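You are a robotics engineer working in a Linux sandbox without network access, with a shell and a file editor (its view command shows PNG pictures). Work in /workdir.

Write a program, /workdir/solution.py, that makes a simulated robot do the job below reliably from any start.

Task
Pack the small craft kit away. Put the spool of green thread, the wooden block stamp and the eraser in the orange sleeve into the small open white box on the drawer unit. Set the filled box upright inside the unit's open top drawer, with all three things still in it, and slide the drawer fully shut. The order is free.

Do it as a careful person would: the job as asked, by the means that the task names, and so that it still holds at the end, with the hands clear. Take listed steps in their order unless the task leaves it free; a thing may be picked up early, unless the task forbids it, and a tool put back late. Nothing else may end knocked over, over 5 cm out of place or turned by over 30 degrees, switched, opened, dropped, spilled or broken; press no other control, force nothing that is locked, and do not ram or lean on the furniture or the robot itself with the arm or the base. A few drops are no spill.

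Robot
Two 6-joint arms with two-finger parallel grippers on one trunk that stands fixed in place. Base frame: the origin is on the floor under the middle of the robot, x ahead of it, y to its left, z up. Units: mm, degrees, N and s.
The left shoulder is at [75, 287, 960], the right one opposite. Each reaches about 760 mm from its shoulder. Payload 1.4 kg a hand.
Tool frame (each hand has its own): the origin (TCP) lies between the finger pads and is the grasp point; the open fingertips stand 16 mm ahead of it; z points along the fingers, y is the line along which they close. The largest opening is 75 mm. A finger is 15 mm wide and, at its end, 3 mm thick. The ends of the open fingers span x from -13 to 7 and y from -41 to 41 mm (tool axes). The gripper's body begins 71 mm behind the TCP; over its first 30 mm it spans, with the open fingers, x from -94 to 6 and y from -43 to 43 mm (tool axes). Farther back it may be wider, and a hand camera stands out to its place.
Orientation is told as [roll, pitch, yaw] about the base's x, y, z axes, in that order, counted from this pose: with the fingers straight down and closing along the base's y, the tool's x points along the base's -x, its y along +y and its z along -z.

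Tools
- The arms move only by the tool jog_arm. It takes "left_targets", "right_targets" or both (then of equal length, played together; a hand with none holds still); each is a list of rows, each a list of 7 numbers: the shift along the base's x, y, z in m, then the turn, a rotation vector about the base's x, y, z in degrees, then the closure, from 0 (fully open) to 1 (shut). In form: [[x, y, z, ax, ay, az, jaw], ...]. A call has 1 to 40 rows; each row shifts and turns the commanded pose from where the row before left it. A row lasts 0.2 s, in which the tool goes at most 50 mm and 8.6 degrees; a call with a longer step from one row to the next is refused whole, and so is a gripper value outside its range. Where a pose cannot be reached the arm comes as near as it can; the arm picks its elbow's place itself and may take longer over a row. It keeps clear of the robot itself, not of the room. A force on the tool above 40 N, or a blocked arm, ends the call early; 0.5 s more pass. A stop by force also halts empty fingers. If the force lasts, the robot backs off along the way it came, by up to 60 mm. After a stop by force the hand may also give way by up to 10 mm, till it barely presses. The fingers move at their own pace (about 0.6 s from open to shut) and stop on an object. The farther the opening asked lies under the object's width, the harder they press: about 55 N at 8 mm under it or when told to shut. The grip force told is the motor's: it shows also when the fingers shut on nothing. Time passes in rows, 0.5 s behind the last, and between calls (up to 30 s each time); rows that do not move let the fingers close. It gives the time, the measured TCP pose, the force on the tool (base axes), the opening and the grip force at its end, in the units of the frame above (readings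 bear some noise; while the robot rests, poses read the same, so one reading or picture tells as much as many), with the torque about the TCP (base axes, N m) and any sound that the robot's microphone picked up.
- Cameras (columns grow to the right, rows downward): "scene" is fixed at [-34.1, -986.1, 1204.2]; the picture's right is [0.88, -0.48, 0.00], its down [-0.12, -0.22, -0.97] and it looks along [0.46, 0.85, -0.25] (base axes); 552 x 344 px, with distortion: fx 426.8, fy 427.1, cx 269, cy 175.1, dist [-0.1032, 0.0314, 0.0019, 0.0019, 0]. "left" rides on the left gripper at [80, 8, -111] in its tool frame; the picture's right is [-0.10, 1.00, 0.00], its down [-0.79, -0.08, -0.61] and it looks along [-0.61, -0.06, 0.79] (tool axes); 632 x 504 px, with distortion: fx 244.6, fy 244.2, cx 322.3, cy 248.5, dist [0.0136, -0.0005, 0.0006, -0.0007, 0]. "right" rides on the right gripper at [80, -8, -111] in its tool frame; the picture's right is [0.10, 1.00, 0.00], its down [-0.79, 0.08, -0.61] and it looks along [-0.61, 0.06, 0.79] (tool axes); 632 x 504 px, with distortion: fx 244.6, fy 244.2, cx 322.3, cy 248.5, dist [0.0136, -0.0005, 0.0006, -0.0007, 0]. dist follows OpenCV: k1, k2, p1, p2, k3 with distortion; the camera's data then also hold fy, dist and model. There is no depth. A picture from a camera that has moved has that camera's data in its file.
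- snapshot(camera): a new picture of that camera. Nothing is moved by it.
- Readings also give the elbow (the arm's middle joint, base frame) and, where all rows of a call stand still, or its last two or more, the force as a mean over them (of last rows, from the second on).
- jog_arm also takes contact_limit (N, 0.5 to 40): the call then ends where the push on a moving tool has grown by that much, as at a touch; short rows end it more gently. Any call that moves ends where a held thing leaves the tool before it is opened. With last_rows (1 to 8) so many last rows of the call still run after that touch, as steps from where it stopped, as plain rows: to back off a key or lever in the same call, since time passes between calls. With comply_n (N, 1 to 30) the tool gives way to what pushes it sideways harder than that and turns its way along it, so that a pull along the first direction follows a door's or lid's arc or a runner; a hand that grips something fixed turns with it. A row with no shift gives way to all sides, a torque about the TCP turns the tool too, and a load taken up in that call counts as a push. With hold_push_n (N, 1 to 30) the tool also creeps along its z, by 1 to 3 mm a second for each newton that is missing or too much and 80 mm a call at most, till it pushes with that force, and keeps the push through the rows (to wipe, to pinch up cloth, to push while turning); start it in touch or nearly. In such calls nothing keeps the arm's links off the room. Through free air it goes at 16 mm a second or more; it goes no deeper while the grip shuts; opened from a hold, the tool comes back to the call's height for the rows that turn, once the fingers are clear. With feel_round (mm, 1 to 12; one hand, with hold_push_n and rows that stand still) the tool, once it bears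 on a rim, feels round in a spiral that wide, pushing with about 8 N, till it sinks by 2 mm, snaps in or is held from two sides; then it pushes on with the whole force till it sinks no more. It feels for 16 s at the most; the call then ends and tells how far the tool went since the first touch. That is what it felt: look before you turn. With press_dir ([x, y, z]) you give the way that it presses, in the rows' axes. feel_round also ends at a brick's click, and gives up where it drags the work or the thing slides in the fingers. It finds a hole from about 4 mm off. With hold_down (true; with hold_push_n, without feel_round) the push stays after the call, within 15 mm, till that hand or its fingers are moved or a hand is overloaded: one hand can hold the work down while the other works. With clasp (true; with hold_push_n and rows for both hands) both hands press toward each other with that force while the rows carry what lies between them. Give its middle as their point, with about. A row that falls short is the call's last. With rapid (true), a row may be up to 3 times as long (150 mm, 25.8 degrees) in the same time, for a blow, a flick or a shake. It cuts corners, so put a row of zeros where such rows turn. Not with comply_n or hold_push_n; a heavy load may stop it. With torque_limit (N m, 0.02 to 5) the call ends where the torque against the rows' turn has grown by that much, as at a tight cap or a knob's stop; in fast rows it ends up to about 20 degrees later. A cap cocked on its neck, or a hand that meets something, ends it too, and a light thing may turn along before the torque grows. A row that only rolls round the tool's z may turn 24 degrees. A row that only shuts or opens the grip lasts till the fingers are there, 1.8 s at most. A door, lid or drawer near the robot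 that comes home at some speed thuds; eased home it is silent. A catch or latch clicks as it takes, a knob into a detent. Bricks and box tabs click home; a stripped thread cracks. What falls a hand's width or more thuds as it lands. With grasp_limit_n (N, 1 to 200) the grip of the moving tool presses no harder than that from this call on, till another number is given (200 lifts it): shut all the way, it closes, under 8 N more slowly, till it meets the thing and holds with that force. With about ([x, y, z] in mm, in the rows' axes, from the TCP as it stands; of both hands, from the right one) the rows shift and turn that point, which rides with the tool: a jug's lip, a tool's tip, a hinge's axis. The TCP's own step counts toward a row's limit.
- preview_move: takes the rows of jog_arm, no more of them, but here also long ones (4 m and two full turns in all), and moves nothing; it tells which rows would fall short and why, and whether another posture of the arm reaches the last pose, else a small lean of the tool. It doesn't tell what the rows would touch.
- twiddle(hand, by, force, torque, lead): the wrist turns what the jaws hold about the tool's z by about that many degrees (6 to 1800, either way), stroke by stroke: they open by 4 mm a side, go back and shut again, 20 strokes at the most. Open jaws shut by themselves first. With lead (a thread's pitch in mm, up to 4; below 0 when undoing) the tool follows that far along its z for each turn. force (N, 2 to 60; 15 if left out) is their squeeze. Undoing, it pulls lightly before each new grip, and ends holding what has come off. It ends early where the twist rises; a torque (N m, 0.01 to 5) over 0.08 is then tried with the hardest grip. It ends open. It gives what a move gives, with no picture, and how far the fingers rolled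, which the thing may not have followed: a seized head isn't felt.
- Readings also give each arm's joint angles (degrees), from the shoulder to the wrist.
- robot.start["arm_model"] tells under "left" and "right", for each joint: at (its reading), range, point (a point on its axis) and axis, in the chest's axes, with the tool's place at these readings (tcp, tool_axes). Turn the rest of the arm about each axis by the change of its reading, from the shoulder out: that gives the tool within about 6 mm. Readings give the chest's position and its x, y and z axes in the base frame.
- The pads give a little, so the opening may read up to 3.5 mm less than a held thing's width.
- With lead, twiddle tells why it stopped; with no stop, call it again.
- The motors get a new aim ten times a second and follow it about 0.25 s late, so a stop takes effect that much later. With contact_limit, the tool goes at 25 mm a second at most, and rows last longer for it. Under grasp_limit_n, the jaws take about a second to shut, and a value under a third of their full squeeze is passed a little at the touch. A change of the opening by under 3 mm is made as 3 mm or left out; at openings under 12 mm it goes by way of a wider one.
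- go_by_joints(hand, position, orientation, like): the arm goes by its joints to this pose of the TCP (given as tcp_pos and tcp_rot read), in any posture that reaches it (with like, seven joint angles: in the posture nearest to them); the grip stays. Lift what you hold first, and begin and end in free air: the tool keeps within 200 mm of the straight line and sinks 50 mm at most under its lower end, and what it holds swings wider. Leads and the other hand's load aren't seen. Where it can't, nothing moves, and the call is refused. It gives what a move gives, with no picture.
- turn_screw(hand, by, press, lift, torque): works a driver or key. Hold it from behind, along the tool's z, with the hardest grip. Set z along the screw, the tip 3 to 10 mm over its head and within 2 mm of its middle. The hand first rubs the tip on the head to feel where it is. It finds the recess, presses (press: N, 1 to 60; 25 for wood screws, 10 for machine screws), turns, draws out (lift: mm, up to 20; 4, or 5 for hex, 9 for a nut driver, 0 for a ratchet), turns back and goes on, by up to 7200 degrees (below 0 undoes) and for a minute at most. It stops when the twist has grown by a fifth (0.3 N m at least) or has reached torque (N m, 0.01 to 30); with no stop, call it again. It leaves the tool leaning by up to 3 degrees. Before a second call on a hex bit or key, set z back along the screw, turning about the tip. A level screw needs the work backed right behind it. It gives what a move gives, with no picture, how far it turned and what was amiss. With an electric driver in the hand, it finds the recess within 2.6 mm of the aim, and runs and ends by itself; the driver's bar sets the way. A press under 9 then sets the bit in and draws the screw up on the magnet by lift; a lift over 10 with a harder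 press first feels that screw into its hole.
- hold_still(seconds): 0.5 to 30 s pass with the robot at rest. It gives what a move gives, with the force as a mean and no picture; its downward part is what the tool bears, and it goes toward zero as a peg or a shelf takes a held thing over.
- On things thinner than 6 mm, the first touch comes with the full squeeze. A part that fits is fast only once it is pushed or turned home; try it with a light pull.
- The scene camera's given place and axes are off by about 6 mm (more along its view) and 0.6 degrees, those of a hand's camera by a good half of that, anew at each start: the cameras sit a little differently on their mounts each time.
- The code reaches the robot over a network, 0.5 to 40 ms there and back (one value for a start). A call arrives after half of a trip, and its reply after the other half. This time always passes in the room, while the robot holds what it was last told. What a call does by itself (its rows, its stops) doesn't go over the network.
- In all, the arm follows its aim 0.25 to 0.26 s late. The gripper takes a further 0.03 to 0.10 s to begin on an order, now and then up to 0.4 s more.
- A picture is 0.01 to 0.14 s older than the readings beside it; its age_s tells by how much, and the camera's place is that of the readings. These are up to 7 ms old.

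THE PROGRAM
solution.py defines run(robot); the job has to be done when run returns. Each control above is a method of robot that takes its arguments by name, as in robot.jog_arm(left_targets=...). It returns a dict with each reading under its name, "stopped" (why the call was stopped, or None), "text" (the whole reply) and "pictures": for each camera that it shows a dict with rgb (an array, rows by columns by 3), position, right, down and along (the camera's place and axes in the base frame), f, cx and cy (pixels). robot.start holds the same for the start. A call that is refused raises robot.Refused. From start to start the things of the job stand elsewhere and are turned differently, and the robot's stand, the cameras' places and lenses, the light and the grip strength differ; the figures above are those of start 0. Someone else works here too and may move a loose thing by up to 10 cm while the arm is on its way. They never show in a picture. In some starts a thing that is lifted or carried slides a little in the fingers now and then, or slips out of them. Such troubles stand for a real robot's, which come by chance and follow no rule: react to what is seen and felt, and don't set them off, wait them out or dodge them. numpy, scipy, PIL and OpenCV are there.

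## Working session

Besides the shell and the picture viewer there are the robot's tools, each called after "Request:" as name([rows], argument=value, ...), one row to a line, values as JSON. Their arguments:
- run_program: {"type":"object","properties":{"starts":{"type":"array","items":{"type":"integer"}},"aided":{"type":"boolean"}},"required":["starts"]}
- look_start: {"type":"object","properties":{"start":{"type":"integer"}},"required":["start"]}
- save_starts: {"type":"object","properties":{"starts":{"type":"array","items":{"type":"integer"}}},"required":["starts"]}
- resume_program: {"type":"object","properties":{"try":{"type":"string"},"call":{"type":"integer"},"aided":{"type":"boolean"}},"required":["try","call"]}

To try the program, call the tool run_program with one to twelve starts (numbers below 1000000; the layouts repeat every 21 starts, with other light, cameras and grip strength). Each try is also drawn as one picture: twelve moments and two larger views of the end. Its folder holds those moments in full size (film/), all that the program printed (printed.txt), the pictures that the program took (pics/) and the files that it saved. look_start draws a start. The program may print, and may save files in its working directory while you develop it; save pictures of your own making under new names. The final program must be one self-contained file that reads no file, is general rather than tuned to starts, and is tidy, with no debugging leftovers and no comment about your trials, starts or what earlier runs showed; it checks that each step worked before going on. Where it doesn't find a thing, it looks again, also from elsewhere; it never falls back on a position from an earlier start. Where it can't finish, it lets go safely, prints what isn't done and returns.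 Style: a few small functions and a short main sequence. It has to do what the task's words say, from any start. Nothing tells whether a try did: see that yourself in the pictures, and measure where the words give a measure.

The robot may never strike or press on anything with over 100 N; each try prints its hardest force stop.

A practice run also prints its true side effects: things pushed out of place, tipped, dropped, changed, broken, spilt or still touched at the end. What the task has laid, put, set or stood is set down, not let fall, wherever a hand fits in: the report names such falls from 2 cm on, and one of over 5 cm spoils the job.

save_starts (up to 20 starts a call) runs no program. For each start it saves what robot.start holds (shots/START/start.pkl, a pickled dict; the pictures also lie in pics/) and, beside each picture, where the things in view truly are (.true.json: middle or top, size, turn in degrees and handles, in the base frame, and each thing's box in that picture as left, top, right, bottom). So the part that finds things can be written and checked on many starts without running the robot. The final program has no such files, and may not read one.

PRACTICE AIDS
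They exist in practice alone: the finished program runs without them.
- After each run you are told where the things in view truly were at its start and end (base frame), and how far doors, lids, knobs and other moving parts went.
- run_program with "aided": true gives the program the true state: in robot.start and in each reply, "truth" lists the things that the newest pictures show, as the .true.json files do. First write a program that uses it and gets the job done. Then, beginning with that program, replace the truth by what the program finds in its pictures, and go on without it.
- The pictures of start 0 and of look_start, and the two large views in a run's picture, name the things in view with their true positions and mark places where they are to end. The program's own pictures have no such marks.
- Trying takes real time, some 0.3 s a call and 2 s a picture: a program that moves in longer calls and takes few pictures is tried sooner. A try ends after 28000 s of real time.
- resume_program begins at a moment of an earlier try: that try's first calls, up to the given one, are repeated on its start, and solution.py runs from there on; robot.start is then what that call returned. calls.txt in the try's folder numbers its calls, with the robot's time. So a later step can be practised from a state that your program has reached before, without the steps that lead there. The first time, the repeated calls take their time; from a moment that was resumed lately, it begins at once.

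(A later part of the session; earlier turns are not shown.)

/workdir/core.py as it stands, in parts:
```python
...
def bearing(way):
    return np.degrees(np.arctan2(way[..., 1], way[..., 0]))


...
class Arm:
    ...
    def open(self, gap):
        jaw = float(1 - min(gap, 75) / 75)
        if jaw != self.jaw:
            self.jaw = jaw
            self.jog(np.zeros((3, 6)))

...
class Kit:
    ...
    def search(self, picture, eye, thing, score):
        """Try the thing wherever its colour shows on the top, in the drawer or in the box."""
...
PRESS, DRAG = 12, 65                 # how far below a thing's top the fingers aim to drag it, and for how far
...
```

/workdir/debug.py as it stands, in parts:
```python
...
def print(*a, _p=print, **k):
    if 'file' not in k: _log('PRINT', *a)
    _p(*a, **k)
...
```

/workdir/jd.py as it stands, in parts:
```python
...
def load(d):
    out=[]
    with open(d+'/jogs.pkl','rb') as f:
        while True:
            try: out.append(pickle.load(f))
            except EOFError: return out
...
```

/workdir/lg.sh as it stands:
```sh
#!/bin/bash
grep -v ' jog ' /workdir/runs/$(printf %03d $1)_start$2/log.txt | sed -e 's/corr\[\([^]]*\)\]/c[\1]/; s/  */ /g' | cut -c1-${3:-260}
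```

Request:
run_program(starts=[315,316,318,319,321,322,326,327,331,333], aided=true)

```text
start 315: the program ran to its end; ended at 376 s after 212 calls; force stops 0; side effects: none; picture: runs/033_start315/film.png
truly, at the start (base frame, mm): thread spool middle [699.0, -114.0, 801.0], turned -1.0 degrees; storage box middle [733.0, -1.0, 802.0], turned -165.0 degrees; wood block stamp middle [562.0, -57.0, 793.0], turned -13.0 degrees; eraser middle [708.0, 125.0, 786.0], turned -43.0 degrees; top craft drawer unit drawer inside top [491.0, -30.0, 649.0], turned -90.0 degrees; top craft drawer unit drawer middle [408.0, -30.0, 680.0], slid to 240.0 (shut 0.0, open 335.0); punch plunger middle [409.0, -380.0, 800.0], slid to -0.0 (shut 0.0, open 16.0); punch lever middle [441.0, -380.0, 808.0], turned to -9.0 degrees (shut -9.0, open 2.0); circle punch middle [441.0, -380.0, 784.0], turned -90.0 degrees
truly, at the end (base frame, mm): thread spool middle [701.0, -106.0, 674.0], turned -72.0 degrees; storage box middle [678.0, -64.0, 671.0], turned 75.0 degrees; wood block stamp middle [700.0, -44.0, 666.0], turned -5.0 degrees; eraser middle [675.0, -86.0, 659.0], turned -149.0 degrees; top craft drawer unit drawer middle [648.0, -30.0, 680.0], slid to -0.0 (shut 0.0, open 335.0); punch plunger middle [409.0, -380.0, 800.0], slid to -0.0 (shut 0.0, open 16.0); punch lever middle [441.0, -380.0, 808.0], turned to -9.0 degrees (shut -9.0, open 2.0); circle punch middle [441.0, -380.0, 784.0], turned -90.0 degrees; press crank middle [599.0, -535.0, 863.0], turned to 0.0 degrees (shut 0.0, open 360.0); orange card strip middle [425.0, -590.0, 760.0], its own corners [[357.0, -619.0, 760.0], [497.0, -606.0, 760.0], [493.0, -562.0, 760.0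], [353.0, -574.0, 760.0]], 100% lying open
truly, parts that move: top craft drawer unit drawer slides from 0 (shut) to 335 (open) mm: 240 at the start, -0 to 240 on the way, -0 at the end; punch plunger slides from 0 (shut) to 16 (open) mm: -0 at the start, -0 to -0 on the way, -0 at the end; punch lever turns from -9 (shut) to 2 (open) degrees: -9 at the start, -9 to -9 on the way, -9 at the end; press crank turns from 0 (shut) to 360 (open) degrees: 0 at the start, 0 to 0 on the way, 0 at the end; stapler arm turns from 0 (shut) to 9 (open) degrees: -0 at the start, -0 to -0 on the way, -0 at the end; press roller turns from 0 (shut) to 360 (open) degrees: 0 at the start, 0 to 0 on the way, 0 at the end; third craft drawer unit drawer slides from 0 (shut) to 335 (open) mm: 0 at the start, 0 to 0 on the way, 0 at the end
Starting afresh: the stamp lies elsewhere now
The kit is packed away.

start 316: the program ran to its end; ended at 428 s after 256 calls; force stops 0; side effects: none; picture: runs/033_start316/film.png
truly, at the start (base frame, mm): thread spool middle [684.0, -128.0, 801.0], turned 43.0 degrees; storage box middle [708.0, 14.0, 802.0], turned -7.0 degrees; wood block stamp middle [612.0, -110.0, 793.0], turned 28.0 degrees; eraser middle [696.0, 168.0, 786.0], turned 136.0 degrees; top craft drawer unit drawer inside top [541.0, 20.0, 649.0], turned -90.0 degrees; top craft drawer unit drawer middle [458.0, 20.0, 680.0], slid to 240.0 (shut 0.0, open 335.0); punch plunger middle [459.0, -330.0, 800.0], slid to -0.0 (shut 0.0, open 16.0); punch lever middle [491.0, -330.0, 808.0], turned to -9.0 degrees (shut -9.0, open 2.0); orange card strip middle [475.0, -540.0, 760.0], its own corners [[407.0, -569.0, 760.0], [547.0, -556.0, 760.0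], [543.0, -512.0, 760.0], [403.0, -524.0, 760.0]], 100% lying open; circle punch middle [491.0, -330.0, 784.0], turned -90.0 degrees; brown kraft card middle [485.0, -665.0, 760.0], its own corners [[408.0, -714.0, 760.0], [556.0, -721.0, 760.0], [562.0, -617.0, 760.0], [414.0, -609.0, 760.0]], 100% lying open; press crank middle [649.0, -485.0, 863.0], turned to 0.0 degrees (shut 0.0, open 360.0)
truly, at the end (base frame, mm): thread spool middle [726.0, 62.0, 674.0], turned 152.0 degrees; storage box middle [714.0, 71.0, 671.0], turned 134.0 degrees; wood block stamp middle [704.0, 97.0, 678.0], turned 66.0 degrees; eraser middle [703.0, 94.0, 659.0], turned -115.0 degrees; top craft drawer unit drawer inside top [781.0, 20.0, 649.0], turned -90.0 degrees; top craft drawer unit drawer middle [698.0, 20.0, 680.0], slid to -0.0 (shut 0.0, open 335.0); punch plunger middle [459.0, -330.0, 800.0], slid to -0.0 (shut 0.0, open 16.0); punch lever middle [491.0, -330.0, 808.0], turned to -9.0 degrees (shut -9.0, open 2.0); circle punch middle [491.0, -330.0, 784.0], turned -90.0 degrees; orange card strip middle [475.0, -540.0, 760.0], its own corners [[407.0, -569.0, 760.0], [547.0, -556.0, 760.0], [543.0, -512.0, 760.0], [403.0, -524.0, 760.0]], 100% lying open
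truly, parts that move: top craft drawer unit drawer slides from 0 (shut) to 335 (open) mm: 240 at the start, -0 to 240 on the way, -0 at the end; punch plunger slides from 0 (shut) to 16 (open) mm: -0 at the start, -0 to -0 on the way, -0 at the end; punch lever turns from -9 (shut) to 2 (open) degrees: -9 at the start, -9 to -9 on the way, -9 at the end; press crank turns from 0 (shut) to 360 (open) degrees: 0 at the start, 0 to 0 on the way, 0 at the end; second craft drawer unit drawer slides from 0 (shut) to 335 (open) mm: 0 at the start, 0 to 0 on the way, 0 at the end; third craft drawer unit drawer slides from 0 (shut) to 335 (open) mm: 0 at the start, 0 to 0 on the way, 0 at the end; press roller turns from 0 (shut) to 360 (open) degrees: 0 at the start, 0 to 0 on the way, 0 at the end; stapler arm turns from 0 (shut) to 9 (open) degrees: -0 at the start, -0 to -0 on the way, -0 at the end
Not done: the eraser was not seen in the box

start 318: the program ran to its end; ended at 528 s after 293 calls; force stops 0; side effects: none; picture: runs/033_start318/film.png
truly, at the start (base frame, mm): thread spool middle [804.0, -103.0, 801.0], turned 154.0 degrees; storage box middle [604.0, -7.0, 802.0], turned -81.0 degrees; wood block stamp middle [735.0, -127.0, 793.0], turned -156.0 degrees; eraser middle [667.0, 144.0, 786.0], turned -57.0 degrees; top craft drawer unit drawer inside top [491.0, 20.0, 649.0], turned -90.0 degrees; top craft drawer unit drawer middle [408.0, 20.0, 680.0], slid to 240.0 (shut 0.0, open 335.0); punch plunger middle [409.0, -330.0, 800.0], slid to -0.0 (shut 0.0, open 16.0); punch lever middle [441.0, -330.0, 808.0], turned to -9.0 degrees (shut -9.0, open 2.0); circle punch middle [441.0, -330.0, 784.0], turned -90.0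 degrees
truly, at the end (base frame, mm): thread spool middle [856.0, -32.0, 801.0], turned 153.0 degrees; storage box middle [423.0, -16.0, 671.0], turned -30.0 degrees; wood block stamp middle [407.0, -14.0, 666.0], turned -136.0 degrees; eraser middle [413.0, -6.0, 686.0], turned 33.0 degrees; top craft drawer unit drawer inside top [491.0, 20.0, 649.0], turned -90.0 degrees; top craft drawer unit drawer middle [408.0, 20.0, 680.0], slid to 240.0 (shut 0.0, open 335.0); punch plunger middle [409.0, -330.0, 800.0], slid to -0.0 (shut 0.0, open 16.0); punch lever middle [441.0, -330.0, 808.0], turned to -9.0 degrees (shut -9.0, open 2.0); circle punch middle [441.0, -330.0, 784.0], turned -90.0 degrees; second craft drawer unit drawer middle [648.0, 20.0, 557.0], slid to 0.0 (shut 0.0, open 335.0); orange card strip middle [425.0, -540.0, 760.0], its own corners [[357.0, -569.0, 760.0], [497.0, -556.0, 760.0], [493.0, -511.0, 760.0], [353.0, -524.0, 760.0]], 100% lying open; press crank middle [599.0, -485.0, 863.0], turned to 0.0 degrees (shut 0.0, open 360.0)
truly, parts that move: top craft drawer unit drawer slides from 0 (shut) to 335 (open) mm: 240 at the start, 240 to 240 on the way, 240 at the end; punch plunger slides from 0 (shut) to 16 (open) mm: -0 at the start, -0 to -0 on the way, -0 at the end; punch lever turns from -9 (shut) to 2 (open) degrees: -9 at the start, -9 to -9 on the way, -9 at the end; press crank turns from 0 (shut) to 360 (open) degrees: 0 at the start, 0 to 0 on the way, 0 at the end; stapler arm turns from 0 (shut) to 9 (open) degrees: -0 at the start, -0 to -0 on the way, -0 at the end; press roller turns from 0 (shut) to 360 (open) degrees: 0 at the start, 0 to 0 on the way, 0 at the end; second craft drawer unit drawer slides from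 0 (shut) to 335 (open) mm: 0 at the start, 0 to 0 on the way, 0 at the end
Starting afresh: the spool lies elsewhere now
Starting afresh: no way to pack the spool
Starting afresh: no way to pack the spool
Starting afresh: no way to pack the spool
Starting afresh: no way to pack the spool
Starting afresh: no way to pack the spool
Starting afresh: no way to pack the spool
Starting afresh: no way to pack the spool
Starting afresh: no way to pack the spool
Starting afresh: no way to pack the spool
Starting afresh: no way to pack the spool
Starting afresh: no way to pack the spool
Starting afresh: no way to pack the spool
Starting afresh: no way to pack the spool
Starting afresh: no way to pack the spool
Starting afresh: no way to pack the spool
Starting afresh: no way to pack the spool
Starting afresh: no way to pack the spool
Starting afresh: no way to pack the spool
Starting afresh: no way to pack the spool
Starting afresh: no way to pack the spool
Starting afresh: no way to pack the spool
Starting afresh: no way to pack the spool
Stopped: too many attempts
Not done: the filled box is not in the drawer; the drawer is not shut

start 319: the program ran to its end; ended at 328 s after 193 calls; force stops 0; side effects: none; picture: runs/033_start319/film.png
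truly, at the start (base frame, mm): thread spool middle [709.0, -176.0, 801.0], turned 94.0 degrees; storage box middle [678.0, -19.0, 802.0], turned -137.0 degrees; wood block stamp middle [616.0, -177.0, 793.0], turned 100.0 degrees; eraser middle [730.0, 96.0, 786.0], turned 169.0 degrees; top craft drawer unit drawer inside top [541.0, -30.0, 649.0], turned -90.0 degrees; top craft drawer unit drawer middle [458.0, -30.0, 680.0], slid to 240.0 (shut 0.0, open 335.0); punch plunger middle [459.0, -380.0, 800.0], slid to -0.0 (shut 0.0, open 16.0); punch lever middle [491.0, -380.0, 808.0], turned to -9.0 degrees (shut -9.0, open 2.0); circle punch middle [491.0, -380.0, 784.0], turned -90.0 degrees
truly, at the end (base frame, mm): thread spool middle [718.0, 19.0, 674.0], turned -174.0 degrees; storage box middle [710.0, -15.0, 671.0], turned -104.0 degrees; wood block stamp middle [701.0, -41.0, 666.0], turned -105.0 degrees; eraser middle [700.0, -35.0, 686.0], turned 166.0 degrees; top craft drawer unit drawer middle [698.0, -30.0, 680.0], slid to -0.0 (shut 0.0, open 335.0); punch plunger middle [459.0, -380.0, 800.0], slid to -0.0 (shut 0.0, open 16.0); punch lever middle [491.0, -380.0, 808.0], turned to -9.0 degrees (shut -9.0, open 2.0); circle punch middle [491.0, -380.0, 784.0], turned -90.0 degrees; orange card strip middle [475.0, -590.0, 760.0], its own corners [[407.0, -619.0, 760.0], [547.0, -606.0, 760.0], [543.0, -562.0, 760.0], [403.0, -574.0, 760.0]], 100% lying open
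truly, parts that move: top craft drawer unit drawer slides from 0 (shut) to 335 (open) mm: 240 at the start, -0 to 240 on the way, -0 at the end; punch plunger slides from 0 (shut) to 16 (open) mm: -0 at the start, -0 to -0 on the way, -0 at the end; punch lever turns from -9 (shut) to 2 (open) degrees: -9 at the start, -9 to -9 on the way, -9 at the end; press roller turns from 0 (shut) to 360 (open) degrees: 0 at the start, 0 to 0 on the way, 0 at the end; stapler arm turns from 0 (shut) to 9 (open) degrees: -0 at the start, -0 to -0 on the way, -0 at the end; press crank turns from 0 (shut) to 360 (open) degrees: 0 at the start, 0 to 0 on the way, 0 at the end
The kit is packed away.

start 321: the program ran to its end; ended at 426 s after 224 calls; force stops 0; side effects: none; picture: runs/033_start321/film.png
truly, at the start (base frame, mm): thread spool middle [683.0, 511.0, 801.0], turned -115.0 degrees; storage box middle [506.0, 486.0, 802.0], turned 36.0 degrees; wood block stamp middle [626.0, 314.0, 793.0], turned -91.0 degrees; eraser middle [433.0, 535.0, 786.0], turned 48.0 degrees; top craft drawer unit drawer inside top [439.0, 326.0, 649.0], turned -45.0 degrees; top craft drawer unit drawer middle [381.0, 267.0, 680.0], slid to 240.0 (shut 0.0, open 335.0); punch plunger middle [629.0, 21.0, 800.0], slid to -0.0 (shut 0.0, open 16.0); punch lever middle [651.0, 43.0, 808.0], turned to -9.0 degrees (shut -9.0, open 2.0)
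truly, at the end (base frame, mm): top craft drawer unit drawer middle [550.0, 437.0, 680.0], slid to -0.0 (shut 0.0, open 335.0); punch plunger middle [629.0, 21.0, 800.0], slid to -0.0 (shut 0.0, open 16.0); punch lever middle [651.0, 43.0, 808.0], turned to -9.0 degrees (shut -9.0, open 2.0)
truly, parts that move: top craft drawer unit drawer slides from 0 (shut) to 335 (open) mm: 240 at the start, -0 to 240 on the way, -0 at the end; punch plunger slides from 0 (shut) to 16 (open) mm: -0 at the start, -0 to -0 on the way, -0 at the end; punch lever turns from -9 (shut) to 2 (open) degrees: -9 at the start, -9 to -9 on the way, -9 at the end; second craft drawer unit drawer slides from 0 (shut) to 335 (open) mm: 0 at the start, 0 to 0 on the way, 0 at the end; third craft drawer unit drawer slides from 0 (shut) to 335 (open) mm: 0 at the start, 0 to 0 on the way, 0 at the end; stapler arm turns from 0 (shut) to 9 (open) degrees: -0 at the start, -0 to -0 on the way, -0 at the end; press roller turns from 0 (shut) to 360 (open) degrees: 0 at the start, 0 to 0 on the way, 0 at the end; press crank turns from 0 (shut) to 360 (open) degrees: 0 at the start, 0 to 0 on the way, 0 at the end
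Starting afresh: the spool lies elsewhere now
The kit is packed away.

start 322: the program ran to its end; ended at 1013 s after 555 calls; force stops 1, the hardest at 40 N; side effects: none; picture: runs/033_start322/film.png
truly, at the start (base frame, mm): thread spool middle [734.0, -218.0, 801.0], turned -173.0 degrees; storage box middle [707.0, -48.0, 802.0], turned -6.0 degrees; wood block stamp middle [734.0, -148.0, 793.0], turned 160.0 degrees; eraser middle [683.0, 158.0, 786.0], turned -176.0 degrees; top craft drawer unit drawer inside top [591.0, -30.0, 649.0], turned -90.0 degrees; top craft drawer unit drawer middle [508.0, -30.0, 680.0], slid to 240.0 (shut 0.0, open 335.0); punch plunger middle [509.0, -380.0, 800.0], slid to -0.0 (shut 0.0, open 16.0); punch lever middle [541.0, -380.0, 808.0], turned to -9.0 degrees (shut -9.0, open 2.0); orange card strip middle [525.0, -590.0, 760.0], its own corners [[457.0, -619.0, 760.0], [597.0, -606.0, 760.0], [593.0, -562.0, 760.0], [453.0, -574.0, 760.0]], 100% lying open; circle punch middle [541.0, -380.0, 784.0], turned -90.0 degrees; brown kraft card middle [535.0, -715.0, 760.0], its own corners [[458.0, -764.0, 760.0], [606.0, -771.0, 760.0], [612.0, -667.0, 760.0], [464.0, -659.0, 760.0]], 100% lying open
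truly, at the end (base frame, mm): thread spool middle [739.0, 55.0, 674.0], turned -76.0 degrees; storage box middle [751.0, 16.0, 671.0], turned 88.0 degrees; wood block stamp middle [752.0, -2.0, 666.0], turned -92.0 degrees; eraser middle [754.0, -2.0, 686.0], turned 100.0 degrees; top craft drawer unit drawer middle [748.0, -30.0, 680.0], slid to -0.0 (shut 0.0, open 335.0); punch plunger middle [509.0, -380.0, 800.0], slid to -0.0 (shut 0.0, open 16.0); punch lever middle [541.0, -380.0, 808.0], turned to -9.0 degrees (shut -9.0, open 2.0); circle punch middle [541.0, -380.0, 784.0], turned -90.0 degrees
truly, parts that move: top craft drawer unit drawer slides from 0 (shut) to 335 (open) mm: 240 at the start, -0 to 240 on the way, -0 at the end; punch plunger slides from 0 (shut) to 16 (open) mm: -0 at the start, -0 to -0 on the way, -0 at the end; punch lever turns from -9 (shut) to 2 (open) degrees: -9 at the start, -9 to -9 on the way, -9 at the end; press crank turns from 0 (shut) to 360 (open) degrees: 0 at the start, 0 to 0 on the way, 0 at the end; press roller turns from 0 (shut) to 360 (open) degrees: 0 at the start, 0 to 0 on the way, 0 at the end; stapler arm turns from 0 (shut) to 9 (open) degrees: -0 at the start, -0 to -0 on the way, -0 at the end; second craft drawer unit drawer slides from 0 (shut) to 335 (open) mm: 0 at the start, 0 to 0 on the way, 0 at the end
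Starting afresh: no room for the eraser
Starting afresh: no room for the eraser
Starting afresh: the right arm stopped: stopped in row 1 (right hand): the force on the tool passed its limit at 40 N (the readings are from after the stop); the commanded pose is now the measured one
Starting afresh: no room for the eraser
Starting afresh: no room for the eraser
Starting afresh: no room for the eraser
Starting afresh: no room for the eraser
Starting afresh: no room for the eraser
Starting afresh: no room for the eraser
Starting afresh: the eraser lies elsewhere now
Starting afresh: no room for the eraser
The kit is packed away.

start 326: the program ran to its end; ended at 458 s after 250 calls; force stops 0; side effects: none; picture: runs/033_start326/film.png
truly, at the start (base frame, mm): thread spool middle [733.0, -34.0, 801.0], turned 111.0 degrees; storage box middle [609.0, -72.0, 802.0], turned 108.0 degrees; wood block stamp middle [641.0, -193.0, 793.0], turned -6.0 degrees; eraser middle [689.0, 88.0, 786.0], turned -5.0 degrees; top craft drawer unit drawer inside top [491.0, -30.0, 649.0], turned -90.0 degrees; top craft drawer unit drawer middle [408.0, -30.0, 680.0], slid to 240.0 (shut 0.0, open 335.0); punch plunger middle [409.0, -380.0, 800.0], slid to -0.0 (shut 0.0, open 16.0); punch lever middle [441.0, -380.0, 808.0], turned to -9.0 degrees (shut -9.0, open 2.0); circle punch middle [441.0, -380.0, 784.0], turned -90.0 degrees
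truly, at the end (base frame, mm): thread spool middle [691.0, 38.0, 674.0], turned 142.0 degrees; storage box middle [659.0, 7.0, 671.0], turned -136.0 degrees; wood block stamp middle [654.0, 7.0, 666.0], turned 119.0 degrees; eraser middle [658.0, 4.0, 686.0], turned -62.0 degrees; top craft drawer unit drawer middle [648.0, -30.0, 680.0], slid to -0.0 (shut 0.0, open 335.0); punch plunger middle [409.0, -380.0, 800.0], slid to -0.0 (shut 0.0, open 16.0); punch lever middle [441.0, -380.0, 808.0], turned to -9.0 degrees (shut -9.0, open 2.0); circle punch middle [441.0, -380.0, 784.0], turned -90.0 degrees; orange card strip middle [425.0, -590.0, 760.0], its own corners [[357.0, -619.0, 760.0], [497.0, -606.0, 760.0], [493.0, -561.0, 760.0], [353.0, -574.0, 760.0]], 100% lying open; press crank middle [599.0, -535.0, 863.0], turned to 0.0 degrees (shut 0.0, open 360.0)
truly, parts that move: top craft drawer unit drawer slides from 0 (shut) to 335 (open) mm: 240 at the start, -0 to 240 on the way, -0 at the end; punch plunger slides from 0 (shut) to 16 (open) mm: -0 at the start, -0 to -0 on the way, -0 at the end; punch lever turns from -9 (shut) to 2 (open) degrees: -9 at the start, -9 to -9 on the way, -9 at the end; press roller turns from 0 (shut) to 360 (open) degrees: 0 at the start, 0 to 0 on the way, 0 at the end; stapler arm turns from 0 (shut) to 9 (open) degrees: -0 at the start, -0 to -0 on the way, -0 at the end; press crank turns from 0 (shut) to 360 (open) degrees: 0 at the start, 0 to 0 on the way, 0 at the end; second craft drawer unit drawer slides from 0 (shut) to 335 (open) mm: 0 at the start, 0 to 0 on the way, 0 at the end; third craft drawer unit drawer slides from 0 (shut) to 335 (open) mm: 0 at the start, 0 to 0 on the way, 0 at the end
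The kit is packed away.

start 327: the program ran to its end; ended at 580 s after 311 calls; force stops 0; side effects: none; picture: runs/033_start327/film.png
truly, at the start (base frame, mm): thread spool middle [766.0, -74.0, 801.0], turned -90.0 degrees; storage box middle [785.0, 52.0, 802.0], turned -41.0 degrees; wood block stamp middle [606.0, -146.0, 793.0], turned -30.0 degrees; eraser middle [631.0, 60.0, 786.0], turned -119.0 degrees; top craft drawer unit drawer inside top [541.0, -30.0, 649.0], turned -90.0 degrees; top craft drawer unit drawer middle [458.0, -30.0, 680.0], slid to 240.0 (shut 0.0, open 335.0); punch plunger middle [459.0, -380.0, 800.0], slid to -0.0 (shut 0.0, open 16.0); punch lever middle [491.0, -380.0, 808.0], turned to -9.0 degrees (shut -9.0, open 2.0); circle punch middle [491.0, -380.0, 784.0], turned -90.0 degrees
truly, at the end (base frame, mm): thread spool middle [735.0, -115.0, 674.0], turned -157.0 degrees; storage box middle [725.0, -85.0, 671.0], turned -90.0 degrees; wood block stamp middle [725.0, -62.0, 666.0], turned -91.0 degrees; eraser middle [724.0, -63.0, 686.0], turned 89.0 degrees; top craft drawer unit drawer inside top [781.0, -30.0, 649.0], turned -90.0 degrees; top craft drawer unit drawer middle [698.0, -30.0, 680.0], slid to -0.0 (shut 0.0, open 335.0); punch plunger middle [459.0, -380.0, 800.0], slid to -0.0 (shut 0.0, open 16.0); punch lever middle [491.0, -380.0, 808.0], turned to -9.0 degrees (shut -9.0, open 2.0); circle punch middle [491.0, -380.0, 784.0], turned -90.0 degrees
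truly, parts that move: top craft drawer unit drawer slides from 0 (shut) to 335 (open) mm: 240 at the start, -0 to 240 on the way, -0 at the end; punch plunger slides from 0 (shut) to 16 (open) mm: -0 at the start, -0 to -0 on the way, -0 at the end; punch lever turns from -9 (shut) to 2 (open) degrees: -9 at the start, -9 to -9 on the way, -9 at the end; stapler arm turns from 0 (shut) to 9 (open) degrees: -0 at the start, -0 to -0 on the way, -0 at the end; press roller turns from 0 (shut) to 360 (open) degrees: 0 at the start, 0 to 0 on the way, 0 at the end; press crank turns from 0 (shut) to 360 (open) degrees: 0 at the start, 0 to 0 on the way, 0 at the end; second craft drawer unit drawer slides from 0 (shut) to 335 (open) mm: 0 at the start, 0 to 0 on the way, 0 at the end
Starting afresh: the spool lies elsewhere now
The kit is packed away.

start 331: the program ran to its end; ended at 481 s after 242 calls; force stops 0; side effects: none; picture: runs/033_start331/film.png
truly, at the start (base frame, mm): thread spool middle [733.0, -36.0, 801.0], turned -72.0 degrees; storage box middle [588.0, 46.0, 802.0], turned -91.0 degrees; wood block stamp middle [626.0, -112.0, 793.0], turned -71.0 degrees; eraser middle [684.0, 82.0, 786.0], turned -100.0 degrees; top craft drawer unit drawer inside top [491.0, 20.0, 649.0], turned -90.0 degrees; top craft drawer unit drawer middle [408.0, 20.0, 680.0], slid to 240.0 (shut 0.0, open 335.0); punch plunger middle [409.0, -330.0, 800.0], slid to -0.0 (shut 0.0, open 16.0); punch lever middle [441.0, -330.0, 808.0], turned to -9.0 degrees (shut -9.0, open 2.0); orange card strip middle [425.0, -540.0, 760.0], its own corners [[357.0, -569.0, 760.0], [497.0, -556.0, 760.0], [493.0, -512.0, 760.0], [353.0, -524.0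, 760.0]], 100% lying open; circle punch middle [441.0, -330.0, 784.0], turned -90.0 degrees; press crank middle [599.0, -485.0, 863.0], turned to 0.0 degrees (shut 0.0, open 360.0); brown kraft card middle [435.0, -665.0, 760.0], its own corners [[358.0, -714.0, 760.0], [506.0, -721.0, 760.0], [512.0, -617.0, 760.0], [364.0, -609.0, 760.0]], 100% lying open
truly, at the end (base frame, mm): top craft drawer unit drawer middle [648.0, 20.0, 680.0], slid to -0.0 (shut 0.0, open 335.0); punch plunger middle [409.0, -330.0, 800.0], slid to -0.0 (shut 0.0, open 16.0); punch lever middle [441.0, -330.0, 808.0], turned to -9.0 degrees (shut -9.0, open 2.0); circle punch middle [441.0, -330.0, 784.0], turned -90.0 degrees; orange card strip middle [425.0, -540.0, 760.0], its own corners [[357.0, -569.0, 760.0], [497.0, -556.0, 760.0], [493.0, -512.0, 760.0], [353.0, -524.0, 760.0]], 100% lying open; press crank middle [599.0, -485.0, 863.0], turned to 0.0 degrees (shut 0.0, open 360.0)
truly, parts that move: top craft drawer unit drawer slides from 0 (shut) to 335 (open) mm: 240 at the start, -0 to 240 on the way, -0 at the end; punch plunger slides from 0 (shut) to 16 (open) mm: -0 at the start, -0 to -0 on the way, -0 at the end; punch lever turns from -9 (shut) to 2 (open) degrees: -9 at the start, -9 to -9 on the way, -9 at the end; press crank turns from 0 (shut) to 360 (open) degrees: 0 at the start, 0 to 0 on the way, 0 at the end; second craft drawer unit drawer slides from 0 (shut) to 335 (open) mm: 0 at the start, 0 to 0 on the way, 0 at the end; stapler arm turns from 0 (shut) to 9 (open) degrees: -0 at the start, -0 to -0 on the way, -0 at the end; press roller turns from 0 (shut) to 360 (open) degrees: 0 at the start, 0 to 0 on the way, 0 at the end; third craft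 drawer unit drawer slides from 0 (shut) to 335 (open) mm: 0 at the start, 0 to 0 on the way, 0 at the end
Starting afresh: the stamp lies elsewhere now
Not done: the eraser was not seen in the box

start 333: the program ran to its end; ended at 331 s after 175 calls; force stops 0; side effects: none; picture: runs/033_start333/film.png
truly, at the start (base frame, mm): thread spool middle [666.0, -94.0, 801.0], turned -34.0 degrees; storage box middle [642.0, -5.0, 802.0], turned -2.0 degrees; wood block stamp middle [547.0, -134.0, 793.0], turned -74.0 degrees; eraser middle [568.0, 114.0, 786.0], turned 101.0 degrees; top craft drawer unit drawer inside top [441.0, -30.0, 649.0], turned -90.0 degrees; top craft drawer unit drawer middle [358.0, -30.0, 680.0], slid to 240.0 (shut 0.0, open 335.0); punch plunger middle [359.0, -380.0, 800.0], slid to -0.0 (shut 0.0, open 16.0); punch lever middle [391.0, -380.0, 808.0], turned to -9.0 degrees (shut -9.0, open 2.0); circle punch middle [391.0, -380.0, 784.0], turned -90.0 degrees
truly, at the end (base frame, mm): thread spool middle [587.0, 65.0, 674.0], turned 4.0 degrees; storage box middle [599.0, 29.0, 671.0], turned 91.0 degrees; wood block stamp middle [592.0, 15.0, 666.0], turned -74.0 degrees; eraser middle [595.0, 16.0, 686.0], turned -84.0 degrees; top craft drawer unit drawer middle [598.0, -30.0, 680.0], slid to -0.0 (shut 0.0, open 335.0); punch plunger middle [359.0, -380.0, 800.0], slid to -0.0 (shut 0.0, open 16.0); punch lever middle [391.0, -380.0, 808.0], turned to -9.0 degrees (shut -9.0, open 2.0); circle punch middle [391.0, -380.0, 784.0], turned -90.0 degrees; press crank middle [549.0, -535.0, 863.0], turned to 0.0 degrees (shut 0.0, open 360.0); orange card strip middle [375.0, -590.0, 760.0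], its own corners [[307.0, -619.0, 760.0], [447.0, -606.0, 760.0], [443.0, -562.0, 760.0], [303.0, -574.0, 760.0]], 100% lying open
truly, parts that move: top craft drawer unit drawer slides from 0 (shut) to 335 (open) mm: 240 at the start, -0 to 240 on the way, -0 at the end; punch plunger slides from 0 (shut) to 16 (open) mm: -0 at the start, -0 to -0 on the way, -0 at the end; punch lever turns from -9 (shut) to 2 (open) degrees: -9 at the start, -9 to -9 on the way, -9 at the end; press crank turns from 0 (shut) to 360 (open) degrees: 0 at the start, 0 to 0 on the way, 0 at the end; press roller turns from 0 (shut) to 360 (open) degrees: 0 at the start, 0 to 0 on the way, 0 at the end; stapler arm turns from 0 (shut) to 9 (open) degrees: -0 at the start, -0 to -0 on the way, -0 at the end
The kit is packed away.
```

```bash
cd /workdir && python sm.py 33 | cut -c1-330
```

```text
033_start315 
  3|box>rer l t60 w3 g-6 c11 L6:boxe(0,4,11 y0) L7:boxe(-2,3,11 y1) 
  8|sta>box l t35 w32 g-0 c8 <9|Starting afresh: the stamp lies elsewhere now> 
  10|spo>box r t55 w28 g-1 c8 
  15|sta>box r t50 w32 g-1 c5 
  20|era>box l t55 w22 g-1 c6 
  26|box>wer l t35 w3 g-0 c14 L29:erae(19,20,35 y12) L30:erae(21,31,25 y17) L31:spoe(-3,16,-1 y0) L32:spoe(-6,11,-1 y0) !#207 heard: click <37|The kit is packed away.> [ 376| 415] 
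033_start316 L1:corr[9.7, 19.4, -5.8] 
  1|box>rer l t55 w3 g-2 c28 
  6|era>box l t55 w22 g-2 c11 
  11|sta>rer l t65 w32 g-6 c12 
  16|sta>box l t50 w32 g-1 c10 L20:stae(-1,11,0 y-0) 
  21|spo>box r t50 w28 g-1 c8 
  28|box>wer l t40 w3 g-1 c12 L35:era?,spo? L36:era?,spo? L37:era? L38:era? L39:era? L40:era? L41:era? L42:era? L43:era? L44:era? L45:era? !#251 heard: click <45|Not done: the eraser was not seen in the box> [ 428| 486] 
033_start318 L1:corr[-5.7, -12.9, -2.9] 
  1|DRAG spool 
  1|sta>rer r t50 w32 g-2 c11 
  6|DRAG spool <7|Starting afresh: the spool lies elsewhere now> 
  9|DRAG spool 
  9|box>wer l t40 w3 g-0 c12 
  15|DRAG spool 
  15|sta>box r t15 w32 g-0 c8 
  20|DRAG spool 
  20|era>box l t55 w22 g-1 c9 
  25|DRAG spool 
  25|box>rer r t30 w3 g-3 c15 
  30|DRAG spool 
  30|box>rer r t35 w3 g-2 c19 
  35|DRAG spool 
  35|box>wer l t45 w3 g-1 c17 
  40|DRAG spool 
  40|DRAG spool <40|Starting afresh: no way to pack the spool> 
  41|DRAG spool 
  41|DRAG spool <41|Starting afresh: no way to pack the spool> 
  42|DRAG spool 
  42|DRAG spool <42|Starting afresh: no way to pack the spool> 
  43|DRAG spool 
  43|DRAG spool <43|Starting afresh: no way to pack the spool> 
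  44|DRAG spool 
  44|DRAG spool <44|Starting afresh: no way to pack the spool> 
  45|DRAG spool 
  45|DRAG spool <45|Starting afresh: no way to pack the spool> 
  46|DRAG spool 
  46|DRAG spool <46|Starting afresh: no way to pack the spool> 
  47|DRAG spool 
  47|DRAG spool <47|Starting afresh: no way to pack the spool> 
  48|DRAG spool 
  48|DRAG spool <48|Starting afresh: no way to pack the spool> 
  49|DRAG spool 
  49|DRAG spool <49|Starting afresh: no way to pack the spool> 
  50|DRAG spool 
  50|DRAG spool <50|Starting afresh: no way to pack the spool> 
  51|DRAG spool 
  51|DRAG spool <51|Starting afresh: no way to pack the spool> 
  52|DRAG spool 
  52|DRAG spool <52|Starting afresh: no way to pack the spool> 
  53|DRAG spool 
  53|DRAG spool <53|Starting afresh: no way to pack the spool> 
  54|DRAG spool 
  54|DRAG spool <54|Starting afresh: no way to pack the spool> 
  55|DRAG spool 
  55|DRAG spool <55|Starting afresh: no way to pack the spool> 
  56|DRAG spool 
  56|DRAG spool <56|Starting afresh: no way to pack the spool> 
  57|DRAG spool 
  57|DRAG spool <57|Starting afresh: no way to pack the spool> 
  58|DRAG spool 
  58|DRAG spool <58|Starting afresh: no way to pack the spool> 
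  59|DRAG spool 
  59|DRAG spool <59|Starting afresh: no way to pack the spool> 
  60|DRAG spool 
  60|DRAG spool <60|Starting afresh: no way to pack the spool> 
  61|DRAG spool 
  61|DRAG spool <61|Starting afresh: no way to pack the spool> <61|Stopped: too many attempts> <61|Not done: the filled box is not in the drawer; the drawer is not shut> [ 528| 571] 
033_start319 L1:corr[3.8, 22.9, -9.2] 
  2|box>rer r t55 w3 g-1 c28 
  8|sta>box r t40 w32 g-6 c7 L13:stae(10,4,-0 y-0) 
  13|spo>box r t55 w28 g-1 c7 L16:stae(13,6,-0 y0) L18:stae(12,4,-0 y-0) 
  18|era>box l t50 w22 g-2 c8 
  24|box>wer r t50 w3 g-5 c10 !#188 heard: click <32|The kit is packed away.> [ 328| 390] 
033_start321 
  2|era>box l t5 w62 g-6 c7 
  7|spo>box l t50 w28 g-1 c11 <8|Starting afresh: the spool lies elsewhere now> 
  10|spo>box l t45 w28 g-0 c9 
  15|box>rer l t25 w3 g0 c27 
  20|sta>box l t30 w54 g-4 c8 L27:era? L28:era? L29:era? L30:era? L31:era? L32:era? L33:era? L34:era? 
  34|box>wer l t5 w3 g-2 c13 L35:era? L36:erae(19,-9,-1 y1) L37:erae(-5,22,3 y1) L38:erae(-6,21,4 y0) L40:erae(-4,21,-1 y3) L42:era? L43:era? L44:erae(-6,28,-1 y-4) !#220 heard: click <47|The kit is packed away.> [ 426| 467] 
033_start322 
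  1|box>rer r t60 w3 g-2 c28 
  6|sta>rer r t65 w32 g-4 c12 
  11|era>rer l t45 w22 g-0 c10 
  17|box>wer r t55 w3 g-4 c15 
  22|sta>box r t45 w32 g-2 c5 
  27|spo>box r t55 w28 g-1 c6 
  32|era>box l t40 w22 g-1 c3 <35|Starting afresh: no room for the eraser> 
  37|era>box r t65 w22 g-8 c2 <40|Starting afresh: no room for the eraser> 
  42|era>box r t65 w22 g-7 c3 !#257 stopped in row 1 (right hand): the force on the tool passed  <44|Starting afresh: the right arm stopped: stopped in row 1 (right hand): the force on the tool passed its limit at 40 N (the readings are from after the stop); the commanded pose is now the measured one> 
  45|era>box r t65 w22 g-9 c2 <48|Starting afresh: no room for the eraser> 
  50|era>box r t65 w22 g-11 c2 <53|Starting afresh: no room for the eraser> 
  55|era>box r t65 w22 g-15 c2 <58|Starting afresh: no room for the eraser> 
  60|era>box r t65 w22 g-19 c2 <63|Starting afresh: no room for the eraser> 
  65|era>box r t65 w22 g-17 c2 L68:erae(2,-15,3 y-1) <68|Starting afresh: no room for the eraser> L69:erae(-13,-4,1 y-0) 
  70|era>box l t40 w22 g-9 c3 L73:erae(2,10,4 y1) <73|Starting afresh: no room for the eraser> 
  75|era>box r t65 w22 g-30 c2 <76|Starting afresh: the eraser lies elsewhere now> 
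  77|era>rer l t65 w22 g-2 c12 
  82|era>box l t40 w22 g-2 c3 <85|Starting afresh: no room for the eraser> 
  87|era>box l t35 w22 g-7 c6 !#551 heard: click <95|The kit is packed away.> [ 1013| 830]
033_start326 
  1|box>rer r t35 w3 g-0 c27 
  6|box>wer r t35 w3 g-0 c13 
  11|sta>box r t40 w32 g-1 c9 
  16|DRAG spool 
  19|era>rer l t50 w22 g-1 c11 
  25|spo>box r t45 w28 g-2 c9 
  30|era>box l t25 w22 g-1 c9 !#246 heard: click <41|The kit is packed away.> [ 458| 467] 
033_start327 
  1|DRAG box 
  4|DRAG spool 
  8|box>rer l t60 w3 g-3 c8 
  13|sta>rer l t60 w32 g-1 c12 
  18|era>rer r t50 w22 g-2 c11 
  23|spo>rer r t50 w28 g-1 c17 
  28|box>wer l t55 w3 g-10 c12 L31:boxe(-2,4,-14 y-2) L32:boxe(-3,5,-13 y-1) 
  33|spo>box l t45 w28 g-0 c9 <34|Starting afresh: the spool lies elsewhere now> 
  36|spo>box l t55 w28 g-2 c10 
  41|sta>box l t45 w32 g-1 c5 
  46|era>box l t40 w22 g-0 c10 !#306 heard: click <54|The kit is packed away.> [ 580| 569] 
033_start331 
  2|DRAG spool 
  6|box>wer l t35 w3 g-0 c10 L7:spoe(8,-10,0 y0) 
  11|era>box l t45 w62 g-8 c7 
  16|spo>box r t55 w28 g-1 c9 
  21|sta>rer r t50 w54 g-4 c11 <22|Starting afresh: the stamp lies elsewhere now> 
  23|sta>rer r t50 w54 g-4 c11 
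  28|sta>box l t15 w32 g-1 c4 L35:era? L36:era? L37:era? L38:era? L39:era? L40:era? L41:era? L42:era? L43:era? !#236 heard: click <47|Not done: the eraser was not seen in the box> [ 481| 466] 
033_start333 
  2|sta>box r t40 w32 g-2 c7 
  8|spo>box r t55 w28 g-3 c5 
  13|era>box l t50 w22 g-1 c11 
  19|box>wer r t45 w3 g-0 c13 !#171 heard: click <30|The kit is packed away.> [ 331| 359] 
```

```bash
cd /workdir && ./lg.sh 33 318 330 | head -40 | grep -v 'lower to'
```

```text
[ 11| 33] LOOK 1 r (-38,-96,213 t38 h31) c[ -5.7 -12.9 -2.9 -2. 0.8 3.9] box+[8 7 9](76,-25,22 y99)e(3,2,0 y0) sta+[7 10 10](204,-147,13 y24)e(0,-0,0 y-0) era+[8 9 10](138,125,6 y124)e(2,1,0 y1) spo+[7 9 9](274,-124,22 y112)e(1,-1,0 y0) dr-240
[ 11| 34] DRAG spool
[ 11| 44] CARRY stamp nearer right from (188,-155,16 t50 h24) w32 gap60 g-2 to (22,-152,16 t50 h0) v-5 c11
[ 25| 54] LOOK 2 r (192,-155,77 t50 h24) c[ 2.6 0.5 -2.8 -0.8 -0.5 -0.3] box+[7 6 3](75,-24,22 y98)e(2,3,0 y-1) sta+[7 10 10](205,-148,13 y23)e(1,-1,0 y-1) era-[0 -1 0](138,125,6 y124)e(2,1,0 y1) spo+[7 9 7](273,-124,22 y112)e(0,-1,0 y0) dr-240
[ 30| 61] LOOK 3 r (188,-156,14 t50 h24) c[-1. -0.6 -0.8 0.1 -0.3 0.5] box-[7 6 2](75,-24,22 y98)e(2,3,0 y-1) sta+[8 9 10](206,-147,13 y23)e(2,-0,0 y-1) era-[0 -1 0](138,125,6 y124)e(2,1,0 y1) spo+[6 8 4](274,-123,22 y112)e(1,-0,0 y0) dr-240
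[ 43| 77] LOOK 4 r (26,-154,93 t49 h-0) c[ 1.3 -2.5 1. -0.2 1.8 -0.4] box+[8 7 8](77,-26,22 y99)e(4,1,0 y0) sta+[7 9 5](42,-156,91 y180)e(1,-3,0 y-0) era-[7 6 2](138,125,6 y124)e(2,1,0 y1) spo+[7 9 4](274,-124,22 y112)e(1,-1,0 y0) dr-240
[ 49| 85] LOOK 5 r (26,-151,28 t49 h-0) c[ 2.9 -0.7 -0.5 0.2 0.2 -0.1] box+[7 6 7](74,-27,22 y98)e(1,-0,0 y-1) sta+[7 9 5](43,-152,26 y180)e(4,-4,-0 y-0) era-[0 -1 0](138,125,6 y124)e(2,1,0 y1) spo-[4 3 1](274,-124,22 y112)e(1,-1,0 y0) dr-240
[ 56| 93] LOOK 6 r (21,-150,86 t49 h0) c[-1.6 0.2 -0.7 -0.2 -0.1 0.1] box+[8 7 9](74,-27,22 y99)e(1,-0,0 y-0) sta+[7 8 10](38,-150,14 y1)e(1,-2,1 y-0) era-[3 2 1](138,125,6 y124)e(2,1,0 y1) spo+[8 9 10](274,-124,22 y112)e(1,-1,0 y0) dr-240
[ 56| 93] DRAG spool
[ 69| 103] LOOK 7 r (260,-123,66 t65 h-45) c[-2.5 2.2 -5.1 -0.6 -0.5 -0.7] box-[0 -1 0](74,-27,22 y99)e(1,-0,0 y-0) sta-[0 -1 0](38,-150,14 y1)e(1,-2,1 y-0) era-[0 -1 0](138,125,6 y124)e(2,1,0 y1) spo+[8 9 10](329,-53,21 y150)e(4,-1,0 y0) dr-240
[ 69| 103] PRINT Starting afresh: the spool lies elsewhere now
[ 82| 115] LOOK 8 r (28,-54,163 t36 h29) c[-0.2 -2. 8.5 1.5 -0.1 0.8] box+[8 7 8](76,-26,22 y99)e(3,1,0 y0) sta-[6 5 2](38,-150,14 y1)e(1,-2,1 y-0) era+[8 10 10](138,124,6 y122)e(2,0,0 y-1) spo+[8 9 10](326,-53,21 y146)e(1,-1,0 y0) dr-240
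[ 87| 126] LOOK 9 r (10,-156,150 t25 h18) c[-1.8 3.5 1.1 0.7 0.3 0.3] box+[7 6 8](76,-25,22 y99)e(3,2,0 y0) sta+[8 10 10](38,-149,14 y1)e(1,-1,1 y-0) era+[7 10 9](138,125,6 y122)e(2,1,0 y-1) spo+[8 9 10](326,-53,21 y146)e(1,-1,0 y0) dr-240
[ 87| 126] DRAG spool
[ 87| 130] CARRY box in_drawer left from (60,37,33 t40 h9) w3 gap31 g-0 to (-71,4,-98 t40 h-45) v-0 c12
[ 104| 147] LOOK 10 l (66,142,148 t48 h-69) c[ -7.7 -10.8 -1.3 1.1 0.8 2.2] box+[7 6 8](73,-25,22 y99)e(-0,2,0 y-0) sta-[6 4 6](38,-149,14 y1)e(1,-1,1 y-0) era+[8 9 10](137,125,6 y123)e(1,1,0 y0) spo+[7 9 10](327,-52,21 y146)e(2,-0,0 y0) dr-240
[ 114| 155] LOOK 11 l (62,38,80 t42 h9) c[ 2.3 0.6 4. -1. -2.3 0.1] box+[7 6 8](75,-26,22 y100)e(2,1,0 y1) sta-[0 -1 0](38,-149,14 y1)e(1,-1,1 y-0) era+[8 10 10](139,124,6 y122)e(3,0,0 y-1) spo+[6 9 10](327,-53,21 y146)e(2,-1,0 y0) dr-240
[ 120| 162] LOOK 12 l (60,35,34 t40 h10) c[ 1.8 1.1 -0.6 -0. -0.1 0.1] box+[7 6 8](79,-27,22 y100)e(6,-0,0 y1) sta-[0 -1 0](38,-149,14 y1)e(1,-1,1 y-0) era+[8 9 10](140,125,6 y123)e(4,1,0 y-0) spo-[0 -1 0](327,-53,21 y146)e(2,-1,0 y0) dr-240
[ 133| 175] LOOK 13 l (-72,5,110 t39 h-45) c[-2.5 2.6 -1. 0.6 1.6 0.1] box+[8 7 7](-115,-43,100 y46)e(2,1,3 y0) sta-[5 4 1](38,-149,14 y1)e(1,-1,1 y-0) era+[7 9 7](141,125,6 y123)e(5,1,0 y-0) spo+[7 9 10](327,-53,21 y146)e(2,-1,0 y0) dr-240
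[ 145| 189] LOOK 14 l (-67,1,-84 t39 h-46) c[ 0.6 -0.1 0.1 0.6 -0.1 -0.1] box+[8 7 7](-111,-46,-93 y45)e(4,2,1 y1) sta-[0 -1 0](38,-149,14 y1)e(1,-1,1 y-0) era-[0 -1 0](141,125,6 y123)e(5,1,0 y-0) spo-[0 -1 0](327,-53,21 y146)e(2,-1,0 y0) dr-240
[ 153| 198] LOOK 15 l (-64,-1,89 t40 h-47) c[-0.4 -2.1 -0.7 -0.7 0.1 -0.1] box+[7 6 3](-115,-45,-108 y46)e(-0,-0,1 y2) sta+[7 10 7](38,-147,14 y1)e(1,1,1 y-0) era+[6 8 5](141,125,6 y123)e(5,1,0 y-0) spo+[6 9 10](327,-53,21 y145)e(2,-1,0 y0) dr-240
[ 153| 199] DRAG spool
[ 153| 202] CARRY stamp in_box right from (35,-147,17 t15 h1) w32 gap60 g-0 to (-109,-34,-111 t15 h-59) v-1 c8
[ 169| 215] LOOK 16 r (35,-151,79 t14 h1) c[-1.8 -3.1 0.2 0.7 0.6 -0.2] box-[4 3 1](-115,-45,-108 y46)e(-0,-0,1 y2) sta+[8 10 10](38,-149,14 y1)e(1,-1,1 y-0) era+[7 10 10](138,125,6 y123)e(2,1,0 y0) spo+[8 9 3](327,-52,21 y145)e(2,0,0 y0) dr-240
[ 175| 220] LOOK 17 r (36,-149,18 t15 h0) c[-0. 1.7 -0.8 -0.2 -0.2 0.1] box-[5 4 1](-115,-45,-108 y46)e(-0,-0,1 y2) sta+[8 10 10](39,-149,14 y1)e(2,-1,1 y-0) era+[7 9 8](139,125,6 y124)e(3,1,0 y1) spo-[0 -1 0](327,-52,21 y145)e(2,0,0 y0) dr-240
[ 188| 232] LOOK 18 r (-111,-37,88 t14 h-61) c[-1.1 -1.4 0.6 1.1 1.1 -0.6] box+[7 6 9](-114,-44,-108 y44)e(1,1,1 y0) sta+[7 9 5](-110,-39,84 y120)e(1,-1,1 y-0) era-[0 -1 0](139,125,6 y124)e(3,1,0 y1) spo+[8 9 10](326,-52,21 y145)e(1,-0,0 y0) dr-240
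```

```bash
cd /workdir && cat > /tmp/sh.py <<'E'
import glob,re,pickle,sys,numpy as np
sys.path.insert(0,'/workdir')
from core import *
N={'spool': 'thread spool', 'box': 'storage box', 'stamp': 'wood block stamp', 'eraser': 'eraser'}
tot=0
for d in sorted(glob.glob('/workdir/runs/0[12-3]*_start*')):
    if not glob.glob(d+'/look*.pkl') or int(d.split('/')[-1][:3]) in (26,28,29,30,31,32): continue
    tot+=1; last={}; handled=None; lines=open(d+'/log.txt').read().split('\n'); step=0; ev=[]
    since={}
    for l in lines:
        m=re.search(r'\] (CARRY|DRAG) (\w+)',l)
        if m: handled=m.group(2); step+=1; k=0; tag=m.group(1)
        m=re.search(r'\] LOOK (\d+)',l)
        if m:
            n=int(m.group(1)); k=k+1 if handled else 0
            cur={}
            for name,p,e in re.findall(r'(box|sta|era|spo)[+-](?:\[[^]]*\])?\(([^)]*)\)e\(([^)]*)\)',l):
                cur[name]=np.array([float(x) for x in re.findall(r'-?\d+',p)[:3]])-np.array([float(x) for x in re.findall(r'-?\d+',e)[:3]])
            for nm,p in cur.items():
                if nm in last and handled and (k<=2 or nm!=handled[:3]) and np.linalg.norm(p[:2]-last[nm][:2])>22 and abs(p[2]-last[nm][2])<3 and not(handled=='box' and k>2 and nm!='box' and (p[2]<0 or np.linalg.norm(last[nm][:2]-last['box'][:2])<70)):
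                    ev.append((n,step,k,handled,nm,last[nm],p))
                last[nm]=p
    for n,step,k,h,nm,a,b in ev[:1]:
        st=pickle.load(open(f'{d}/look{n:02d}.pkl','rb'))['state']; feet=[v['foot'][:2] for v in st['arms'].values()]
        r=lambda p:min(np.linalg.norm(p[:2]-f) for f in feet)
        print(d[-12:],int(d.split('start')[1])%21,'step',step,'k',k,h[:3],nm,a,b,'d%.0f'%np.linalg.norm(a-b),'ang%.0f'%bearing(b-a),'r %.0f -> %.0f'%(r(a),r(b)))
print(tot)
E
python /tmp/sh.py
```

```text
/010_start14 14 step 3 k 1 era era [193. 132.   6.] [288. 143.   6.] d96 ang7 r 447 -> 533
/013_start11 11 step 1 k 1 box box [ 78. -42.  22.] [122.   9.  22.] d67 ang49 r 589 -> 649
014_start119 14 step 3 k 1 spo spo [ 253. -102.   22.] [ 332. -157.   21.] d96 ang-35 r 630 -> 726
015_start143 17 step 11 k 22 sta box [-113.   44. -108.] [  11.   44. -108.] d124 ang0 r 420 -> 517
015_start145 19 step 3 k 2 era era [ 88. 135.   6.] [155. 147.   6.] d68 ang10 r 430 -> 493
019_start150 3 step 3 k 3 spo sta [ 196. -150.   14.] [ 159. -168.   14.] d41 ang-154 r 689 -> 649
019_start154 7 step 3 k 1 era era [ 52. 188.   6.] [130. 141.   6.] d91 ang-31 r 633 -> 721
019_start159 12 step 3 k 2 spo spo [185. -44.  22.] [122.  -9.  21.] d72 ang151 r 718 -> 670
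019_start164 17 step 1 k 2 box box [65. 86. 22.] [ 90. 103.  22.] d30 ang34 r 531 -> 546
027_start214 4 step 5 k 2 era era [ 31. 155.   6.] [95. 84.  6.] d96 ang-48 r 568 -> 653
027_start235 4 step 6 k 9 spo box [-115.   41. -109.] [  28.   40. -109.] d143 ang-0 r 490 -> 612
027_start238 7 step 1 k 2 box sta [ 103. -118.   14.] [ 191. -128.   14.] d89 ang-6 r 687 -> 771
027_start243 12 step 8 k 11 era box [-107.  -45. -108.] [-129.  -57. -108.] d25 ang-151 r 477 -> 452
027_start259 7 step 8 k 1 spo spo [34. 88. 21.] [73.  5. 22.] d92 ang-65 r 644 -> 695
033_start315 0 step 2 k 1 sta sta [ 31. -27.  14.] [ 80. -94.  14.] d83 ang-54 r 548 -> 570
033_start318 3 step 3 k 1 spo spo [ 273. -123.   22.] [325. -52.  21.] d88 ang54 r 761 -> 831
033_start321 6 step 2 k 1 spo spo [263. -41.  22.] [231. -94.  22.] d62 ang-121 r 657 -> 656
033_start326 11 step 7 k 9 era box [-113.   37. -109.] [  21.   37. -109.] d134 ang0 r 458 -> 567
033_start327 12 step 8 k 1 spo spo [38. 84. 21.] [117.  62.  22.] d82 ang-16 r 610 -> 691
033_start331 16 step 5 k 1 sta sta [  95. -132.   14.] [ 162. -127.   14.] d67 ang4 r 597 -> 662
68
```

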